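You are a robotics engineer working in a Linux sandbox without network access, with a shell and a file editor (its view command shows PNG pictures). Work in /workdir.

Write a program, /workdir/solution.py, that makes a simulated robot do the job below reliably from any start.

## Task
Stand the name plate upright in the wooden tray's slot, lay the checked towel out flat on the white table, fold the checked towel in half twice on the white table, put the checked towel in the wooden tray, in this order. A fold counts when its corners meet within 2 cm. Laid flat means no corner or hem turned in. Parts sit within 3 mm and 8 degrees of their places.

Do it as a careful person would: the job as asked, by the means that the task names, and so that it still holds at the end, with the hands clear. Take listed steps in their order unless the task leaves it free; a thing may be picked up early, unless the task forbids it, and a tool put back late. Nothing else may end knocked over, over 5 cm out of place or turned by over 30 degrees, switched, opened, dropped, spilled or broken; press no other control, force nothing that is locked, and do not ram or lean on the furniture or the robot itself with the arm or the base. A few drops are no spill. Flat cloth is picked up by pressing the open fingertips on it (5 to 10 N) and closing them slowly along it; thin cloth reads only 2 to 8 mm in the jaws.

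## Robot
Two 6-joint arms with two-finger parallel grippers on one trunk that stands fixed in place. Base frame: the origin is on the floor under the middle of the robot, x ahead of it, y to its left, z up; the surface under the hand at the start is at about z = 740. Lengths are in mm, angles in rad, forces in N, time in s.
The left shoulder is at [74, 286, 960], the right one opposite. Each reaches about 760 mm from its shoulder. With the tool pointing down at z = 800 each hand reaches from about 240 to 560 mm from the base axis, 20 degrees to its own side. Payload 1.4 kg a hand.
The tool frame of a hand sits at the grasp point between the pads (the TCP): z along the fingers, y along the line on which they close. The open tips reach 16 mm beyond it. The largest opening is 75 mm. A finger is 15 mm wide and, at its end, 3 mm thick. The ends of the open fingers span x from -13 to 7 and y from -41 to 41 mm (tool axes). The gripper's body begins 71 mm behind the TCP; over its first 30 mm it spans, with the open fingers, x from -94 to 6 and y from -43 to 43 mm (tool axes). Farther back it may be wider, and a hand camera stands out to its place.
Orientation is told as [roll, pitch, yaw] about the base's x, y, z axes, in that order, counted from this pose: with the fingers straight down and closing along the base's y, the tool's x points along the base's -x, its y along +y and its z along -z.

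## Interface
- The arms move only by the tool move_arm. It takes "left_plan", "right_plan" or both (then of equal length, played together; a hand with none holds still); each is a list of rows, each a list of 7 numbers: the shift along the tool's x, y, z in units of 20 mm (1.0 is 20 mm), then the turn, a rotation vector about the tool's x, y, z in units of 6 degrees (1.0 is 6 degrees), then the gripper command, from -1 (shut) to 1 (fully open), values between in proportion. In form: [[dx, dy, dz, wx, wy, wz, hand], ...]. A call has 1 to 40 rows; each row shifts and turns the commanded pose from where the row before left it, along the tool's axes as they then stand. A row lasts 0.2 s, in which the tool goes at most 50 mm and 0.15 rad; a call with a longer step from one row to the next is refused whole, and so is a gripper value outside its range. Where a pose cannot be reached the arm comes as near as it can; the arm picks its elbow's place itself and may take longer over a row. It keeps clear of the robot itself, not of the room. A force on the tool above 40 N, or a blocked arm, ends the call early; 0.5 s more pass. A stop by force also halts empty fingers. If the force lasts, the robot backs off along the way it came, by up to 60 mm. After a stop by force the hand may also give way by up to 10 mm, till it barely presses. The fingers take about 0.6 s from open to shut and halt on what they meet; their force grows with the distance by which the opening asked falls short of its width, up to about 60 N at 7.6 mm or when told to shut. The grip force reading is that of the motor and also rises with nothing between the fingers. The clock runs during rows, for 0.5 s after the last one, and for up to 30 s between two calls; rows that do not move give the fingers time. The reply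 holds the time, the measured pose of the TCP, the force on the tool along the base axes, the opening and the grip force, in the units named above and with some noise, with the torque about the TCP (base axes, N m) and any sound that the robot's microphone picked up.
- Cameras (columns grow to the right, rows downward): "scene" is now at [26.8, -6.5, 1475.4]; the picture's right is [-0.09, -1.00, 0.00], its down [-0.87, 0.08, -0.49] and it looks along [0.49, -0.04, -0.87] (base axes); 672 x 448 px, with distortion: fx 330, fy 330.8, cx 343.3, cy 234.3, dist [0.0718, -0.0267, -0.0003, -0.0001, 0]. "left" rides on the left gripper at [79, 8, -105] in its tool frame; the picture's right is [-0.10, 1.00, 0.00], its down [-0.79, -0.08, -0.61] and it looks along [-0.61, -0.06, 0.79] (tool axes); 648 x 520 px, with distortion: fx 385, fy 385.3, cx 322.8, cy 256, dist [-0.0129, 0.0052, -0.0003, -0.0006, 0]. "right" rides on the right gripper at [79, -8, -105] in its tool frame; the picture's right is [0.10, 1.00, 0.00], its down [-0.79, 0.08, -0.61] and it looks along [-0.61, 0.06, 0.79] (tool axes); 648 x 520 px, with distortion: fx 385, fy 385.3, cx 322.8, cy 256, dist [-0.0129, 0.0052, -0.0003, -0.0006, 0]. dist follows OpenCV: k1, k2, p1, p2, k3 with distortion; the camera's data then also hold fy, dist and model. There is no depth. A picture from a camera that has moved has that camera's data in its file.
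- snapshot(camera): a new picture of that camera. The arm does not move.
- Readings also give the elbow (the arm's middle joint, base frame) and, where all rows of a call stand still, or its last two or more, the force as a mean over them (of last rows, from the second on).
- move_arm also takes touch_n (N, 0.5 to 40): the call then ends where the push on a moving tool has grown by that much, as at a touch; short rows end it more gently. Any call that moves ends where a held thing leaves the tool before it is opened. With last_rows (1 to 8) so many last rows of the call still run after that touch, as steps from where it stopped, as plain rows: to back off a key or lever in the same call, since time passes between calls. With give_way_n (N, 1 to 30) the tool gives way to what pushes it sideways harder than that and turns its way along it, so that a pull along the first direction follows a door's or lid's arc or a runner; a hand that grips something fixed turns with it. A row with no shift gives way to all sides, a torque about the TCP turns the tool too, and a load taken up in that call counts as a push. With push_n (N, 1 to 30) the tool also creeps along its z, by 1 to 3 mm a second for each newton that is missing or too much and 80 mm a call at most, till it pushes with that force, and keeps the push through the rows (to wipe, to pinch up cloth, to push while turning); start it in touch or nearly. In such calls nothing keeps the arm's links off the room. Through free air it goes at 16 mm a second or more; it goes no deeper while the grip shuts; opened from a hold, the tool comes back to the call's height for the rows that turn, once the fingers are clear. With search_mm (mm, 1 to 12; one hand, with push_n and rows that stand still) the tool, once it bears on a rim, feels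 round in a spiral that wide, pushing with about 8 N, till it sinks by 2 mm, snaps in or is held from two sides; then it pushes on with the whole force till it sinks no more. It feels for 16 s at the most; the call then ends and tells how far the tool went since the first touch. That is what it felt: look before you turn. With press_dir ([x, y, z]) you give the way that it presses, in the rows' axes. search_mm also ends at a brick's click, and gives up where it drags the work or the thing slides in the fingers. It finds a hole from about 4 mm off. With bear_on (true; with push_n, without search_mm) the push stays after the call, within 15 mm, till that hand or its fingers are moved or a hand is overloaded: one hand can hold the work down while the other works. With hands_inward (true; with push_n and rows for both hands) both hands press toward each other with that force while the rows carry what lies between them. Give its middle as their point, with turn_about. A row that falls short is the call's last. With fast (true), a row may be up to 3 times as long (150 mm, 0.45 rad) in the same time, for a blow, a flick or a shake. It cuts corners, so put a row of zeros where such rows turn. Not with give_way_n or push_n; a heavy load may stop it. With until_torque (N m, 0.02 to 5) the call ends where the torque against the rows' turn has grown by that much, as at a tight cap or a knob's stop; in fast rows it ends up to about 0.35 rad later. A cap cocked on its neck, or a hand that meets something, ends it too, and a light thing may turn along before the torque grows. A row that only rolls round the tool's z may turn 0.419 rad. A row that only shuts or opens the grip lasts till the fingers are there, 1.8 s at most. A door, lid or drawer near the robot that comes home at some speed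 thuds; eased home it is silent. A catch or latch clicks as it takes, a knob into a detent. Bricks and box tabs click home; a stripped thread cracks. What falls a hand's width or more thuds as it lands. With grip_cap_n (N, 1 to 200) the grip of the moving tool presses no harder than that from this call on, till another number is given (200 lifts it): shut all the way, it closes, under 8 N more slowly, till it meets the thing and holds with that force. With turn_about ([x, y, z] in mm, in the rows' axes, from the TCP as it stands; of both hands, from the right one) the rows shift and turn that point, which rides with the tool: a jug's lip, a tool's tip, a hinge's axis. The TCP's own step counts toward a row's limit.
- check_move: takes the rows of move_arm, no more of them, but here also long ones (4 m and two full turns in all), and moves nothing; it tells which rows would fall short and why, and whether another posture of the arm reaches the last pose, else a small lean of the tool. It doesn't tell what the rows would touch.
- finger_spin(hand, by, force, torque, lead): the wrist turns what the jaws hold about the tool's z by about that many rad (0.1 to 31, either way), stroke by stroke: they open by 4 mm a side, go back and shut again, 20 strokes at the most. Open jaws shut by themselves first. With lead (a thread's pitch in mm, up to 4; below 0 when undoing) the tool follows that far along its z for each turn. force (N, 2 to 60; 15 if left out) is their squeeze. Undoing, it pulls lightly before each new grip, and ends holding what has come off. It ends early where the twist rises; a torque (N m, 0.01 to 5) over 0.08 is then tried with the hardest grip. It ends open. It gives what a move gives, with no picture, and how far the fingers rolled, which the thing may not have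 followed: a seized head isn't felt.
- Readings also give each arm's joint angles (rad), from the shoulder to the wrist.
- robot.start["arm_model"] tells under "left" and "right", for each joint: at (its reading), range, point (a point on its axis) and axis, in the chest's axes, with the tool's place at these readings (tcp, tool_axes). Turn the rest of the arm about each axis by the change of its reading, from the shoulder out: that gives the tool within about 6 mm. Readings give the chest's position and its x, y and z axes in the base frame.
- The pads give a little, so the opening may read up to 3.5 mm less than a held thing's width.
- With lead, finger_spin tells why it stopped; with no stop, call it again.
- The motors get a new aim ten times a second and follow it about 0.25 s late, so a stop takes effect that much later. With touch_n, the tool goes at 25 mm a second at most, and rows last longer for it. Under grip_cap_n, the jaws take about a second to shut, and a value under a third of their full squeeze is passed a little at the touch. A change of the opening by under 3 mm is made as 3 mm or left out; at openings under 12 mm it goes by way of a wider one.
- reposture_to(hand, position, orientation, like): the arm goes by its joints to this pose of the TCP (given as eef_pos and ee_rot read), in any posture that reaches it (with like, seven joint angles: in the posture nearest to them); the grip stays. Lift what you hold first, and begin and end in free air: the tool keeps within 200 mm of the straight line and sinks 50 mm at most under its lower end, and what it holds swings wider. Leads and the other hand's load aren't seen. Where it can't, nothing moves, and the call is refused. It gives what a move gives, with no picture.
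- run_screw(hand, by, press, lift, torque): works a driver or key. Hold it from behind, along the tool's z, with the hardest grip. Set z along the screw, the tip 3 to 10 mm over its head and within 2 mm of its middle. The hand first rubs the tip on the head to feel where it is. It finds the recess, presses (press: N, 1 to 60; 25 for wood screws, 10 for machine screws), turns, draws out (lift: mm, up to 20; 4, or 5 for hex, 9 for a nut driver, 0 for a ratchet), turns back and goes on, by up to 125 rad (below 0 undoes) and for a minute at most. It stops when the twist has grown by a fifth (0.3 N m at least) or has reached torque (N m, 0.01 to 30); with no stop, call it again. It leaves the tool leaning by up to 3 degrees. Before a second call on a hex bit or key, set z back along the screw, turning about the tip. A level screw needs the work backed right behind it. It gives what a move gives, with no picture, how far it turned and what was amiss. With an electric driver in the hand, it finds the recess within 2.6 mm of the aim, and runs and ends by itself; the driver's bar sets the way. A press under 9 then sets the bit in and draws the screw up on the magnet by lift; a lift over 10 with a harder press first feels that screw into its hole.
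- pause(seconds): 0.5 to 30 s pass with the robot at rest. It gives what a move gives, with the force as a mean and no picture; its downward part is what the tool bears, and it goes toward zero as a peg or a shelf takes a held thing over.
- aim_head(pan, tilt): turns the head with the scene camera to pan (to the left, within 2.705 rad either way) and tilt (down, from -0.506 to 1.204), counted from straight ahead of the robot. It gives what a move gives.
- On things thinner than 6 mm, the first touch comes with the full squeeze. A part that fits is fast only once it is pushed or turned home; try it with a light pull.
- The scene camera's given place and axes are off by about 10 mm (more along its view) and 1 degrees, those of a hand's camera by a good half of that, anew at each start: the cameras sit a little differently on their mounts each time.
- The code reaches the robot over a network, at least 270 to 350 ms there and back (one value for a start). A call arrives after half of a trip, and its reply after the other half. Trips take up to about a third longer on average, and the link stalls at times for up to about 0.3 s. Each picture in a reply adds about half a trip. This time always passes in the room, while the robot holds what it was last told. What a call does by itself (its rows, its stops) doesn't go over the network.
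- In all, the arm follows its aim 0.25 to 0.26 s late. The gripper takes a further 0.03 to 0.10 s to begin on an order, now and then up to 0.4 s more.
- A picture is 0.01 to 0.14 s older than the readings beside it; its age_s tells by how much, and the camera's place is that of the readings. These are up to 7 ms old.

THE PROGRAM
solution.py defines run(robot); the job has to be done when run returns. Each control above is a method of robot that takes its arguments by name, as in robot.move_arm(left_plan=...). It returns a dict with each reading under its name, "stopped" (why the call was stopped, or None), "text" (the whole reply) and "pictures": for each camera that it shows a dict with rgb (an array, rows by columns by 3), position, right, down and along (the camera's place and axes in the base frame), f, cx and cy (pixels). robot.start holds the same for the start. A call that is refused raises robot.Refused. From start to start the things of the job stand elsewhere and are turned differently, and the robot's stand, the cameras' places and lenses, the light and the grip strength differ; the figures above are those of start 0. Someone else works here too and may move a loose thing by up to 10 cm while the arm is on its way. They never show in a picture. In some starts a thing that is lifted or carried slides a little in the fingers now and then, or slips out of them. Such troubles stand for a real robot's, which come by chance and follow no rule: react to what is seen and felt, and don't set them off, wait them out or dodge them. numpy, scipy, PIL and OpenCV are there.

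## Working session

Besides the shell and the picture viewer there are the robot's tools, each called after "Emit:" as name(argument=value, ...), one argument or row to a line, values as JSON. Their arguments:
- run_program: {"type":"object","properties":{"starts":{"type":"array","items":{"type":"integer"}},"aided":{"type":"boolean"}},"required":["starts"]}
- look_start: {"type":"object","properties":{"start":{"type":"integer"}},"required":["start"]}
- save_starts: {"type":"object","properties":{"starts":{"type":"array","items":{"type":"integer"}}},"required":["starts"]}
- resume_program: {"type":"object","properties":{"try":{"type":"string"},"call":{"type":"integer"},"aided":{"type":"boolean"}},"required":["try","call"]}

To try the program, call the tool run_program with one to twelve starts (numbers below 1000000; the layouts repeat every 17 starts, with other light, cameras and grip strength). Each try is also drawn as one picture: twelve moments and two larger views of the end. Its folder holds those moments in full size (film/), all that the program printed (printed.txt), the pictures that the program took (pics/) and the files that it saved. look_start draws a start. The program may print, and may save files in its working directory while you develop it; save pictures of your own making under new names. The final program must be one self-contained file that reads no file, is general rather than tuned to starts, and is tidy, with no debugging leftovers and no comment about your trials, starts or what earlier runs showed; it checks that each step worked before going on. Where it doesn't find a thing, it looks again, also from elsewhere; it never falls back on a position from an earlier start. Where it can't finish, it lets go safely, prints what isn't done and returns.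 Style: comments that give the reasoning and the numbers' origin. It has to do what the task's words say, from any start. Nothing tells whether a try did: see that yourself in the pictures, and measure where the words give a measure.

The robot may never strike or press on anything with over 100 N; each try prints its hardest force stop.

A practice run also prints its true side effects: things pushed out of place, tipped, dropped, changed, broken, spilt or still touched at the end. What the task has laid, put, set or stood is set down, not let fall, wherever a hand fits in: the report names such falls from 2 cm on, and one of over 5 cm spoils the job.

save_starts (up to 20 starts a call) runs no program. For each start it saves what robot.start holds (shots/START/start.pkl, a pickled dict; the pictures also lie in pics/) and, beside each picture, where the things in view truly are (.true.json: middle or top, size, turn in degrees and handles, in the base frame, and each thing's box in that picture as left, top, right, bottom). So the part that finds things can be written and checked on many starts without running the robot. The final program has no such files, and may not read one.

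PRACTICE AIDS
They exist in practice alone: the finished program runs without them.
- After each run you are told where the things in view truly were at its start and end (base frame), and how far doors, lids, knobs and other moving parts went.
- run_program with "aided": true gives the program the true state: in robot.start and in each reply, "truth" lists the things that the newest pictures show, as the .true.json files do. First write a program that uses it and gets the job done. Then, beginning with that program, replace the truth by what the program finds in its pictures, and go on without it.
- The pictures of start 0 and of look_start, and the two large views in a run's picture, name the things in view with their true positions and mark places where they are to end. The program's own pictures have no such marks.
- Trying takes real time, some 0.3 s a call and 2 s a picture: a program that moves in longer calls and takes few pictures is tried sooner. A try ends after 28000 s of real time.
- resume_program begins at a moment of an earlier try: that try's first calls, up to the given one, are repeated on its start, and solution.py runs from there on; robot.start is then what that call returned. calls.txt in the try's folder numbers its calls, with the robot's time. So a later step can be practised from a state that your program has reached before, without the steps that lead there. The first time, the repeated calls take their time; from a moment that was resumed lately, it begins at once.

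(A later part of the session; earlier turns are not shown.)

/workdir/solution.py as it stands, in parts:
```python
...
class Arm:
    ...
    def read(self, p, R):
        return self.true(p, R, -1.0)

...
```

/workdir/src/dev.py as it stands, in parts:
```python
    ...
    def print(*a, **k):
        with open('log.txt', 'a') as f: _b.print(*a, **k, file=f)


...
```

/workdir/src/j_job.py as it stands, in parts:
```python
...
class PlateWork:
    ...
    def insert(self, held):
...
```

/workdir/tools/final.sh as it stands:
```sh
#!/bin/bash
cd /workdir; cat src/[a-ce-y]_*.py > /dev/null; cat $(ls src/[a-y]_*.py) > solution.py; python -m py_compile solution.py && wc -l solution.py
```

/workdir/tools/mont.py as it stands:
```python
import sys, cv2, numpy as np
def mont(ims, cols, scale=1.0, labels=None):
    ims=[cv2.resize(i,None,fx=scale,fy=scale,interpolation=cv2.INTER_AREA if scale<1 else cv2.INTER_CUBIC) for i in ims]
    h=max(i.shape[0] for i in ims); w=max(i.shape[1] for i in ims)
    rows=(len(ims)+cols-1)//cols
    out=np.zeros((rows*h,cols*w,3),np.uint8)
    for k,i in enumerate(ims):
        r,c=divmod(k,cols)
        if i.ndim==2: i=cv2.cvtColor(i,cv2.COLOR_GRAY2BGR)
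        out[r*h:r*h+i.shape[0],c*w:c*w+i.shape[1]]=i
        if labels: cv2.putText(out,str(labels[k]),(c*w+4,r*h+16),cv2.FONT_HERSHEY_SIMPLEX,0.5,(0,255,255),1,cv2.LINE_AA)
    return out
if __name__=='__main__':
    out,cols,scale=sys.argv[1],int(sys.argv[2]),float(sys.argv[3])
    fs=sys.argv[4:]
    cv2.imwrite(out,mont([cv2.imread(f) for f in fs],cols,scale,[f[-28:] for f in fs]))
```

```bash
cd /workdir; diff old/solution_152.py solution.py | grep '^[<>]' | cut -c1-170; sleep 25; cat tmp/sw3.txt
```

```text
>     def reaches(self, hand, goal, step):
>         """A move through free air; returns whether the hand got there. If not, a row has fallen short and ended the call."""
>         self.move({hand: goal}, step=step)
>         if norm(self.pose(hand)[0] - goal[0]) < 16:       # friction and sag leave up to 10 mm
>             return True
>         self.told[hand] = self.reading(hand)
>         return False
> 
>     def shown(self, frame, toward):
>         """How far red checks show along that hem of a corner which runs toward the given point."""
>         axis, checks = np.argmax(into(frame, toward)), into(frame, self.on_table)
>         return checks[checks[:, 1 - axis] < 2.5 * CHECK, axis].max(initial=0)
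> 
< PATIENCE = 700.0                 # s on the clock; laying the towel out takes about 200
> PATIENCE = 740.0                 # s on the clock; laying the towel out takes about 200
<     def run(self):
>     def run(self, lead=None):
>         self.lead = lead                                           # the direction in which a corner is known to lie
<         self.take_end(hand, top, (corners + top.ends(lambda points: np.linalg.norm(points - middle, axis=1), 3))[:4])
>         ends = (corners + top.ends(lambda points: np.linalg.norm(points - middle, axis=1), 3))[:4]
>         lead, self.lead = self.lead, None
>         self.take_end(hand, top, ends if lead is None else top.ends(lambda points: points @ lead, 1))
<                 self.take_end(other, top, top.ends(lambda points: -side * points[:, 1], 1))
>                 ends = top.ends(lambda points: -side * points[:, 1], 1)
>                 if norm(ends[0] - self.body.tip(hand)[:2]) < WIDE_SPAN - 30:
>                     # No room for the other hand: the towel hangs doubled, so it is taken up by the trailing end instead.
>                     self.lead = vec(0, -side)
>                     return self.let_go([hand])
>                 self.take_end(other, top, ends)
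<         brings the two nearer to holding the ends of a long hem. Returns whether one did."""
>         brings the two nearer to holding the ends of a long hem. A hem that runs under another layer comes last:
>         lifted, it has that layer hanging over it. Returns whether a hand took a corner."""
<         sheets = top.sheets()
<         for frame in clean_corners(sheets):
>         for sheet, frame in ((sheet, frame) for sheet in top.sheets() for frame in clean_corners([sheet])):
<                     options.append(((hand not in self.cornered, on_hem * run), hand, frame))
>                     bare = sheet.shown(frame, kept) > run / 2
>                     options.append(((bare, hand not in self.cornered, on_hem * run), hand, frame))
> FEWEST = {1: 38, 2: 15}                            # of the 44 or 20 red checks on top, in one piece: a ridge parts them
> BOTH_LAYERS = 1.6                   # held by their faces, two layers read 1.8 to 3.1 mm
<         restarts = 0
<         for _ in range(30):
>         restarts, lead = 0, None
>         for _ in range(40):
<                     self.first_fold(Flattening(self.station).run())
>                     self.first_fold(Flattening(self.station).run(lead))
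<                 if self.body.now["time"] > PATIENCE + 400:        # folding and stowing take about 350 s
>                 if self.body.now["time"] > PATIENCE + 340:        # what folding and stowing take
>                     lead = along(self.toward - self.side * np.pi / 4)[:2]       # to the open corner
<         """The folded towel's frame, with x along its length; None if its size is wrong. Folded once it shows
<         44 red checks in one piece, unless a ridge draws a corner back."""
>         """The folded towel's frame, with x along its length; None if its size is wrong or its top layer doesn't cover it."""
<         if not sheets or (self.folds == 1 and len(sheets[0].members) < 38):
>         if not sheets or len(sheets[0].members) < FEWEST[self.folds]:
<         return frame if (np.abs(size - FOLDED[self.folds]) < PLAY[self.folds]).all() else None
>         # The outer rows of red checks belong 10 and 30 mm from the sides; the layers below may show by 14 mm.
>         margins = np.sort(size[1] / 2 + np.percentile(into(frame, sheets[0].on_table)[:, 1], (5, 95)) * (1, -1))
>         covered = self.folds == 1 or (margins < (24, 44)).all()
>         return frame if covered and (np.abs(size - FOLDED[self.folds]) < PLAY[self.folds]).all() else None
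<         body.move({hand: (body.aim(hand)[0] - 45 * R[:, 2] + 15 * UP, R)}, step=12)
>         clear = body.aim(hand)[0] - 45 * R[:, 2] + 15 * UP
>         for away in (0, 10, 20, 30):        # fingers that haven't risen would drag the cloth along with their next move
>             if body.reaches(hand, (clear + away * out, R), 12):
>                 return
>             if self.helper in self.holds:
>                 self.let_go([self.helper])
<         Then the helper lets go, and takes the closed side in a tent. Returns the end, and both grips' places on it."""
>         Then the helper lets go, and takes the closed side in a tent. A short lift, from which the end can
>         still be laid back, tries both grips. Returns the end, and the grips' places on it."""
>         self.tents += 1
>         least = BOTH_LAYERS if self.tents < 3 else 0.5        # a harder grip may read less every time
<         if body.width(hand) < 0.5:
>         if body.width(hand) < least:
<         self.tents += 1
<         return end, {hand: hold, helper: tent}
>         holds, lift = {hand: hold, helper: tent}, [(hold[0], 28, 12, 5), (hold[0] - 8, 80, 38, 15)]
>         self.carry_end(end, holds, lift, 10)
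>         if body.width(hand) < least or body.width(helper) < 0.5:
>             self.carry_end(end, holds, lift[:1], 10)
>             raise Lost
>         return end, holds
<         self.carry_end(end, holds, [(inset, 28, 12, 5), (inset - 8, 80, 38, 15)], 10)
150_start34  [4, 4, 12, 12, 14, 9]'] ok  n20 [206. 161.] [14. 22.] | ok  n20 [212. 165.] [13. 28.] | ok  n20 [211. 166.] [12. 30.]
150_start36  [34, 7, 47, 16, 49, 13]'] REJ n10 [231. 182.] [35. 75.] | REJ n12 [232. 180.] [35. 41.] | REJ n22 [222. 179.] [28. 36.] | REJ n18 [240. 190.] [30. 48.]
150_start37  [1, 5, 15, 15, 16, 13]'] ok  n20 [218. 166.] [21. 28.] | ok  n20 [222. 160.] [18. 26.] | ok  n20 [224. 160.] [17. 28.]
150_start38 28, 5, 291, 273, 294, 270]'] REJ n19 [295. 187.] [32. 38.]
150_start41  [17, 4, 30, 19, 26, 22]'] REJ n24 [236. 166.] [19. 31.] | REJ n24 [235. 165.] [13. 31.] | REJ n24 [235. 163.] [13. 31.]
150_start42 [5, 4, 430, 430, 433, 428]'] 
150_start43  [5, 4, 10, 4, 10, 5]'] ok  n20 [213. 161.] [20. 26.] | ok  n20 [214. 161.] [15. 28.] | ok  n20 [214. 162.] [15. 29.]
150_start44 tray (Trouble('time'))."] [] REJ n7 [354. 178.] [48. 64.]
/workdir/runs/150_start45 few
150_start47  [5, 5, 9, 6, 10, 4]'] ok  n20 [215. 159.] [17. 25.] | ok  n20 [212. 164.] [14. 31.] | ok  n20 [212. 165.] [14. 32.]
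150_start50  [6, 5, 10, 7, 11, 8]'] ok  n20 [210. 159.] [16. 23.] | ok  n20 [216. 157.] [15. 24.] | ok  n20 [216. 159.] [14. 26.]
150_start56  [3, 6, 11, 13, 13, 9]'] REJ n14 [219. 180.] [33. 36.] | ok  n20 [214. 162.] [20. 25.] | ok  n20 [224. 164.] [18. 26.]
151_start69  [3, 4, 17, 16, 19, 14]'] REJ n20 [214. 179.] [16. 47.] | REJ n20 [215. 178.] [14. 47.] | REJ n20 [215. 179.] [14. 48.]
151_start70  [2, 4, 16, 16, 18, 14]'] ok  n19 [215. 171.] [17. 41.] | ok  n20 [220. 173.] [17. 42.] | ok  n22 [222. 172.] [15. 15.]
151_start72  [3, 5, 7, 8, 9, 7]'] ok  n20 [220. 165.] [17. 31.] | ok  n20 [218. 167.] [14. 36.] | ok  n20 [220. 167.] [14. 36.] | ok  n20 [218. 168.] [14. 37.]
151_start74  [3, 4, 14, 13, 16, 11]'] ok  n20 [215. 164.] [19. 28.] | ok  n20 [216. 167.] [17. 35.] | ok  n20 [215. 169.] [18. 36.]
151_start75  [11, 4, 13, 24, 15, 21]'] ok  n17 [222. 166.] [20. 27.] | ok  n20 [220. 167.] [18. 34.] | ok  n20 [221. 168.] [17. 36.] | ok  n20 [221. 170.] [18. 37.]
151_start76  [5, 7, 20, 27, 22, 25]'] ok  n15 [229. 163.] [14. 29.] | ok  n20 [218. 177.] [19. 40.] | REJ n20 [216. 177.] [15. 45.] | REJ n20 [220. 178.] [14. 46.]
151_start78 tray (Trouble('time'))."] [] REJ n9 [333. 213.] [57. 60.]
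151_start79  [4, 4, 23, 25, 25, 23]'] ok  n20 [220. 176.] [20. 40.] | ok  n20 [221. 176.] [16. 43.] | ok  n20 [220. 175.] [15. 43.]
151_start81  [11, 37, 40, 15, 4, 49]'] REJ n16 [347. 342.] [ 32. 192.] | ok  n16 [226. 174.] [19. 42.] | ok  n16 [226. 176.] [20. 43.]
151_start82  [3, 5, 17, 17, 19, 16]'] ok  n24 [220. 179.] [13. 17.] | REJ n20 [220. 177.] [15. 45.] | REJ n20 [219. 177.] [15. 46.]
151_start83  [3, 4, 18, 17, 19, 16]'] ok  n20 [218. 174.] [19. 41.] | ok  n20 [214. 173.] [15. 42.] | ok  n20 [215. 174.] [15. 43.]
151_start94  [13, 9, 10, 21, 10, 22]'] REJ n18 [222. 182.] [21. 47.] | REJ n18 [222. 183.] [21. 47.]
152_start10007 s in the tray, folded twice. ok  n20 [218. 168.] [20. 33.] | ok  n21 [217. 169.] [15. 35.] | ok  n23 [219. 170.] [10. 15.]
152_start1003 s in the tray, folded twice. ok  n20 [217. 162.] [17. 29.] | ok  n20 [215. 164.] [16. 34.] | ok  n20 [216. 166.] [16. 35.]
152_start11013 s in the tray, folded twice. ok  n20 [220. 169.] [18. 34.] | ok  n20 [218. 170.] [15. 38.] | ok  n20 [217. 171.] [15. 38.]
152_start12000  towel does not lie flat')). REJ n14 [386. 188.] [44. 55.] | REJ n11 [438. 169.] [14. 30.]
152_start2007 s in the tray, folded twice. ok  n20 [210. 159.] [16. 24.] | ok  n20 [214. 158.] [15. 24.] | ok  n20 [212. 153.] [13. 20.]
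152_start3012 s in the tray, folded twice. ok  n20 [213. 168.] [18. 34.] | ok  n20 [213. 170.] [15. 38.] | ok  n20 [216. 172.] [15. 39.]
152_start4016 s in the tray, folded twice. ok  n16 [215. 156.] [15. 28.] | ok  n20 [210. 159.] [19. 24.] | ok  n20 [209. 160.] [17. 27.]
152_start5004 s in the tray, folded twice. REJ n14 [214. 166.] [16. 37.] | ok  n20 [216. 168.] [17. 34.] | ok  n21 [220. 168.] [13. 36.]
152_start6008 s in the tray, folded twice. ok  n20 [214. 164.] [16. 32.] | ok  n20 [206. 169.] [16. 37.] | ok  n20 [206. 169.] [15. 37.]
152_start7012 s in the tray, folded twice. REJ n10 [209. 155.] [27. 29.] | ok  n20 [211. 165.] [18. 30.] | ok  n20 [218. 169.] [16. 37.]
152_start8016  towel does not lie flat')). REJ n5 [275. 187.] [59. 66.] | REJ n6 [256. 170.] [46. 83.]
152_start9003 s in the tray, folded twice. REJ n20 [217. 178.] [25. 34.] | REJ n20 [224. 176.] [28. 30.] | REJ n20 [224. 176.] [28. 31.]
```

```bash
cd /workdir; python3 - <<'E'
def sub(f,a,b):
    s=open(f).read(); assert s.count(a)==1,(f,a,s.count(a)); open(f,'w').write(s.replace(a,b))
m='src/m_fold.py'
sub(m,'''belong 10 and 30 mm from the sides; the layers below may show by 14 mm.''','''belong 10 and 30 mm from the sides. Nearly a check more means that a layer lies aside.''')
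sub(m,'(margins < (24, 44))','(margins < (25, 49))')
E
bash tools/final.sh; python3 -c "import solution; print('ok')"; cp solution.py old/solution_153.py; cp -r src old/src_153
```

```text
2453 solution.py
ok
```

Emit:
run_program(
  starts=[20402,22105,23812,25513,27216,28903,30609,32310,34015,35701,37407,39108],
)

```text
start 20402: the program ran to its end; ended at 766 s after 327 calls; force stops 0; side effects: none; picture: runs/153_start20402/film.png
truly, at the start (base frame, mm): name plate middle [257.0, -493.0, 768.0], turned -78.0 degrees; checked towel middle [447.0, 238.0, 759.0], its own corners [[408.0, 245.0, 741.0], [339.0, 164.0, 770.0], [445.0, 144.0, 741.0], [608.0, 287.0, 741.0]], 30% lying open; white table top [480.0, -55.0, 740.0], turned -90.0 degrees; linen tray top [470.0, -420.0, 746.0], turned -90.0 degrees; wooden tray middle [461.0, -420.0, 755.0], turned -90.0 degrees
truly, at the end (base frame, mm): name plate middle [315.0, -420.0, 774.0], turned -90.0 degrees; checked towel middle [460.0, -1.0, 743.0], its own corners [[388.0, 213.0, 743.0], [533.0, 214.0, 743.0], [547.0, -217.0, 743.0], [371.0, -215.0, 741.0]], 72% lying open; white table top [480.0, -55.0, 740.0], turned -90.0 degrees; linen tray top [470.0, -420.0, 746.0], turned -90.0 degrees; wooden tray middle [461.0, -420.0, 755.0], turned -90.0 degrees
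Not done: lay the towel out flat, fold it once, fold it again, put it in the tray (Trouble('the towel does not lie flat')).

start 22105: the program ran to its end; ended at 654 s after 281 calls; force stops 0; side effects: none; picture: runs/153_start22105/film.png
truly, at the start (base frame, mm): name plate middle [238.0, -357.0, 768.0], turned -58.0 degrees; checked towel middle [447.0, 238.0, 759.0], its own corners [[408.0, 245.0, 741.0], [339.0, 164.0, 770.0], [445.0, 144.0, 741.0], [608.0, 287.0, 741.0]], 30% lying open; white table top [480.0, -55.0, 740.0], turned -90.0 degrees; linen tray top [470.0, -420.0, 746.0], turned -90.0 degrees; wooden tray middle [461.0, -420.0, 755.0], turned -90.0 degrees
truly, at the end (base frame, mm): name plate middle [316.0, -420.0, 774.0], turned -91.0 degrees; checked towel middle [458.0, -428.0, 750.0], its own corners [[555.0, -347.0, 757.0], [556.0, -347.0, 749.0], [560.0, -355.0, 749.0], [557.0, -353.0, 747.0]], 25% lying open; white table top [480.0, -55.0, 740.0], turned -90.0 degrees; linen tray top [470.0, -420.0, 746.0], turned -90.0 degrees; wooden tray middle [461.0, -420.0, 755.0], turned -90.0 degrees
Done: the name plate stands in the slot, and the towel lies in the tray, folded twice.

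start 23812: the program ran to its end; ended at 788 s after 343 calls; force stops 0; side effects: none; picture: runs/153_start23812/film.png
truly, at the start (base frame, mm): name plate middle [221.0, -362.0, 768.0], turned -64.0 degrees; checked towel middle [447.0, 288.0, 759.0], its own corners [[408.0, 295.0, 741.0], [339.0, 214.0, 770.0], [445.0, 194.0, 741.0], [608.0, 337.0, 741.0]], 30% lying open; white table top [480.0, -5.0, 740.0], turned -90.0 degrees; linen tray top [470.0, -370.0, 746.0], turned -90.0 degrees; wooden tray middle [461.0, -370.0, 755.0], turned -90.0 degrees
truly, at the end (base frame, mm): name plate middle [316.0, -370.0, 774.0], turned -90.0 degrees; checked towel middle [394.0, 1.0, 742.0], its own corners [[299.0, 217.0, 745.0], [544.0, 219.0, 742.0], [542.0, -217.0, 742.0], [290.0, -212.0, 746.0]], 89% lying open; white table top [480.0, -5.0, 740.0], turned -90.0 degrees; linen tray top [470.0, -370.0, 746.0], turned -90.0 degrees; wooden tray middle [461.0, -370.0, 755.0], turned -90.0 degrees
Not done: lay the towel out flat, fold it once, fold it again, put it in the tray (Trouble('the towel does not lie flat')).

start 25513: the program ran to its end; ended at 641 s after 277 calls; force stops 1, the hardest at 40 N; side effects: none; picture: runs/153_start25513/film.png
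truly, at the start (base frame, mm): name plate middle [269.0, -336.0, 768.0], turned -80.0 degrees; checked towel middle [447.0, 388.0, 759.0], its own corners [[408.0, 395.0, 741.0], [339.0, 314.0, 770.0], [445.0, 294.0, 741.0], [608.0, 437.0, 741.0]], 30% lying open; white table top [480.0, 95.0, 740.0], turned -90.0 degrees; linen tray top [470.0, -270.0, 746.0], turned -90.0 degrees; wooden tray middle [461.0, -270.0, 755.0], turned -90.0 degrees
truly, at the end (base frame, mm): name plate middle [316.0, -269.0, 774.0], turned -90.0 degrees; checked towel middle [461.0, -279.0, 750.0], its own corners [[556.0, -198.0, 756.0], [561.0, -200.0, 751.0], [564.0, -200.0, 750.0], [561.0, -201.0, 747.0]], 25% lying open; white table top [480.0, 95.0, 740.0], turned -90.0 degrees; linen tray top [470.0, -270.0, 746.0], turned -90.0 degrees; wooden tray middle [461.0, -270.0, 755.0], turned -90.0 degrees
Done: the name plate stands in the slot, and the towel lies in the tray, folded twice.

start 27216: the program ran to its end; ended at 651 s after 290 calls; force stops 0; side effects: none; picture: runs/153_start27216/film.png
truly, at the start (base frame, mm): name plate middle [251.0, -455.0, 768.0], turned -66.0 degrees; checked towel middle [447.0, 238.0, 759.0], its own corners [[408.0, 245.0, 741.0], [339.0, 164.0, 770.0], [445.0, 144.0, 741.0], [608.0, 287.0, 741.0]], 30% lying open; white table top [480.0, -55.0, 740.0], turned -90.0 degrees; linen tray top [470.0, -420.0, 746.0], turned -90.0 degrees; wooden tray middle [461.0, -420.0, 755.0], turned -90.0 degrees
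truly, at the end (base frame, mm): name plate middle [317.0, -420.0, 774.0], turned -90.0 degrees; checked towel middle [462.0, -431.0, 750.0], its own corners [[557.0, -342.0, 750.0], [551.0, -340.0, 748.0], [560.0, -353.0, 750.0], [556.0, -353.0, 747.0]], 26% lying open; white table top [480.0, -55.0, 740.0], turned -90.0 degrees; linen tray top [470.0, -420.0, 746.0], turned -90.0 degrees; wooden tray middle [461.0, -420.0, 755.0], turned -90.0 degrees
Done: the name plate stands in the slot, and the towel lies in the tray, folded twice.

start 28903: the program ran to its end; ended at 628 s after 275 calls; force stops 1, the hardest at 40 N; side effects: none; picture: runs/153_start28903/film.png
truly, at the start (base frame, mm): name plate middle [210.0, -361.0, 768.0], turned -75.0 degrees; checked towel middle [397.0, 238.0, 759.0], its own corners [[358.0, 245.0, 741.0], [289.0, 164.0, 770.0], [395.0, 144.0, 741.0], [558.0, 287.0, 741.0]], 30% lying open; white table top [430.0, -55.0, 740.0], turned -90.0 degrees; linen tray top [420.0, -420.0, 746.0], turned -90.0 degrees; wooden tray middle [411.0, -420.0, 755.0], turned -90.0 degrees
truly, at the end (base frame, mm): name plate middle [267.0, -421.0, 774.0], turned -90.0 degrees; checked towel middle [408.0, -427.0, 750.0], its own corners [[503.0, -349.0, 755.0], [507.0, -350.0, 755.0], [512.0, -348.0, 750.0], [508.0, -347.0, 747.0]], 26% lying open; white table top [430.0, -55.0, 740.0], turned -90.0 degrees; linen tray top [420.0, -420.0, 746.0], turned -90.0 degrees; wooden tray middle [411.0, -420.0, 755.0], turned -90.0 degrees
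Done: the name plate stands in the slot, and the towel lies in the tray, folded twice.

start 30609: the program ran to its end; ended at 766 s after 347 calls; force stops 0; side effects: none; picture: runs/153_start30609/film.png
truly, at the start (base frame, mm): name plate middle [276.0, -302.0, 768.0], turned -74.0 degrees; checked towel middle [497.0, 288.0, 759.0], its own corners [[458.0, 295.0, 741.0], [389.0, 214.0, 770.0], [495.0, 194.0, 741.0], [658.0, 337.0, 741.0]], 30% lying open; white table top [530.0, -5.0, 740.0], turned -90.0 degrees; linen tray top [520.0, -370.0, 746.0], turned -90.0 degrees; wooden tray middle [511.0, -370.0, 755.0], turned -90.0 degrees
truly, at the end (base frame, mm): name plate middle [366.0, -370.0, 774.0], turned -90.0 degrees; checked towel middle [504.0, -380.0, 750.0], its own corners [[593.0, -307.0, 772.0], [597.0, -319.0, 769.0], [609.0, -300.0, 751.0], [607.0, -300.0, 747.0]], 25% lying open; white table top [530.0, -5.0, 740.0], turned -90.0 degrees; linen tray top [520.0, -370.0, 746.0], turned -90.0 degrees; wooden tray middle [511.0, -370.0, 755.0], turned -90.0 degrees
Done: the name plate stands in the slot, and the towel lies in the tray, folded twice.

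start 32310: the program ran to its end; ended at 623 s after 273 calls; force stops 0; side effects: none; picture: runs/153_start32310/film.png
truly, at the start (base frame, mm): name plate middle [228.0, -358.0, 768.0], turned -73.0 degrees; checked towel middle [397.0, 388.0, 759.0], its own corners [[358.0, 395.0, 741.0], [289.0, 314.0, 770.0], [395.0, 294.0, 741.0], [558.0, 437.0, 741.0]], 30% lying open; white table top [430.0, 95.0, 740.0], turned -90.0 degrees; linen tray top [420.0, -270.0, 746.0], turned -90.0 degrees; wooden tray middle [411.0, -270.0, 755.0], turned -90.0 degrees
truly, at the end (base frame, mm): name plate middle [266.0, -269.0, 774.0], turned -90.0 degrees; checked towel middle [418.0, -279.0, 752.0], its own corners [[509.0, -191.0, 753.0], [508.0, -190.0, 751.0], [508.0, -191.0, 749.0], [505.0, -192.0, 747.0]], 25% lying open; white table top [430.0, 95.0, 740.0], turned -90.0 degrees; linen tray top [420.0, -270.0, 746.0], turned -90.0 degrees; wooden tray middle [411.0, -270.0, 755.0], turned -90.0 degrees
Done: the name plate stands in the slot, and the towel lies in the tray, folded twice.

start 34015: the program ran to its end; ended at 776 s after 351 calls; force stops 1, the hardest at 40 N; side effects: none; picture: runs/153_start34015/film.png
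truly, at the start (base frame, mm): name plate middle [215.0, -257.0, 768.0], turned -102.0 degrees; checked towel middle [447.0, 338.0, 759.0], its own corners [[408.0, 345.0, 741.0], [339.0, 264.0, 770.0], [445.0, 244.0, 741.0], [608.0, 387.0, 741.0]], 30% lying open; white table top [480.0, 45.0, 740.0], turned -90.0 degrees; linen tray top [470.0, -320.0, 746.0], turned -90.0 degrees; wooden tray middle [461.0, -320.0, 755.0], turned -90.0 degrees
truly, at the end (base frame, mm): name plate middle [316.0, -320.0, 774.0], turned -90.0 degrees; checked towel middle [518.0, 105.0, 747.0], its own corners [[528.0, -127.0, 744.0], [494.0, 88.0, 748.0], [334.0, 268.0, 746.0], [527.0, 294.0, 741.0]], 40% lying open; white table top [480.0, 45.0, 740.0], turned -90.0 degrees; linen tray top [470.0, -320.0, 746.0], turned -90.0 degrees; wooden tray middle [461.0, -320.0, 755.0], turned -90.0 degrees
Not done: lay the towel out flat, fold it once, fold it again, put it in the tray (Trouble('the towel does not lie flat')).

start 35701: the program ran to its end; ended at 662 s after 284 calls; force stops 0; side effects: none; picture: runs/153_start35701/film.png
truly, at the start (base frame, mm): name plate middle [319.0, -364.0, 768.0], turned -89.0 degrees; checked towel middle [547.0, 238.0, 759.0], its own corners [[508.0, 245.0, 741.0], [439.0, 164.0, 770.0], [545.0, 144.0, 741.0], [708.0, 287.0, 741.0]], 30% lying open; white table top [580.0, -55.0, 740.0], turned -90.0 degrees; wooden tray middle [561.0, -420.0, 755.0], turned -90.0 degrees
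truly, at the end (base frame, mm): name plate middle [416.0, -420.0, 774.0], turned -90.0 degrees; checked towel middle [554.0, -433.0, 750.0], its own corners [[656.0, -362.0, 756.0], [661.0, -362.0, 752.0], [662.0, -359.0, 750.0], [657.0, -358.0, 747.0]], 25% lying open; white table top [580.0, -55.0, 740.0], turned -90.0 degrees; linen tray top [570.0, -420.0, 746.0], turned -90.0 degrees; wooden tray middle [561.0, -420.0, 755.0], turned -90.0 degrees
Done: the name plate stands in the slot, and the towel lies in the tray, folded twice.

start 37407: the program ran to its end; ended at 678 s after 293 calls; force stops 0; side effects: none; picture: runs/153_start37407/film.png
truly, at the start (base frame, mm): name plate middle [358.0, -180.0, 768.0], turned -115.0 degrees; checked towel middle [547.0, 388.0, 759.0], its own corners [[508.0, 395.0, 741.0], [439.0, 314.0, 770.0], [545.0, 294.0, 741.0], [708.0, 437.0, 741.0]], 30% lying open; white table top [580.0, 95.0, 740.0], turned -90.0 degrees; linen tray top [570.0, -270.0, 746.0], turned -90.0 degrees; wooden tray middle [561.0, -270.0, 755.0], turned -90.0 degrees
truly, at the end (base frame, mm): name plate middle [416.0, -270.0, 774.0], turned -90.0 degrees; checked towel middle [557.0, -278.0, 750.0], its own corners [[649.0, -193.0, 753.0], [652.0, -195.0, 751.0], [656.0, -196.0, 750.0], [651.0, -196.0, 747.0]], 25% lying open; white table top [580.0, 95.0, 740.0], turned -90.0 degrees; linen tray top [570.0, -270.0, 746.0], turned -90.0 degrees
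Done: the name plate stands in the slot, and the towel lies in the tray, folded twice.

start 39108: the program ran to its end; ended at 659 s after 289 calls; force stops 1, the hardest at 40 N; side effects: none; picture: runs/153_start39108/film.png
truly, at the start (base frame, mm): name plate middle [329.0, -442.0, 768.0], turned -107.0 degrees; checked towel middle [497.0, 188.0, 759.0], its own corners [[458.0, 195.0, 741.0], [389.0, 114.0, 770.0], [495.0, 94.0, 741.0], [658.0, 237.0, 741.0]], 30% lying open; white table top [530.0, -105.0, 740.0], turned -90.0 degrees; linen tray top [520.0, -470.0, 746.0], turned -90.0 degrees; wooden tray middle [511.0, -470.0, 755.0], turned -90.0 degrees
truly, at the end (base frame, mm): name plate middle [366.0, -470.0, 774.0], turned -90.0 degrees; checked towel middle [508.0, -470.0, 750.0], its own corners [[601.0, -390.0, 751.0], [606.0, -395.0, 751.0], [614.0, -395.0, 750.0], [609.0, -395.0, 747.0]], 26% lying open; white table top [530.0, -105.0, 740.0], turned -90.0 degrees; linen tray top [520.0, -470.0, 746.0], turned -90.0 degrees; wooden tray middle [511.0, -470.0, 755.0], turned -90.0 degrees
Done: the name plate stands in the slot, and the towel lies in the tray, folded twice.
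```

```bash
cd /workdir; cat > tools/sc2.py <<'E'
import sys,glob,cv2,numpy as np
sys.path.insert(0,'/workdir/tools')
from mont import mont
for s,out in ((20402,'a'),(23812,'b'),(34015,'c'),(30609,'d')):
    fs=sorted(glob.glob(f'runs/153_start{s}/pics/*.png'))[3:]
    ts=[l.split()[1] for l in open(f'runs/153_start{s}/calls.txt') if 'snapshot' in l]
    ims,names=[],[]; pre=''
    for f,t in zip(fs,ts):
        c=f.split('_')[-1][0]
        if c=='s' and float(t)>105:
            ims.append(cv2.imread(f)[130:315,200:470]); names.append(f'{f[-13:-10]} {t[:-2]}s {pre}'); pre=''
        else: pre=(pre+c)[-8:]
    cv2.imwrite(f'tmp/{out}.png',mont(ims,6,1.0,names))
E
python3 tools/sc2.py
```

```text
(no output)
```

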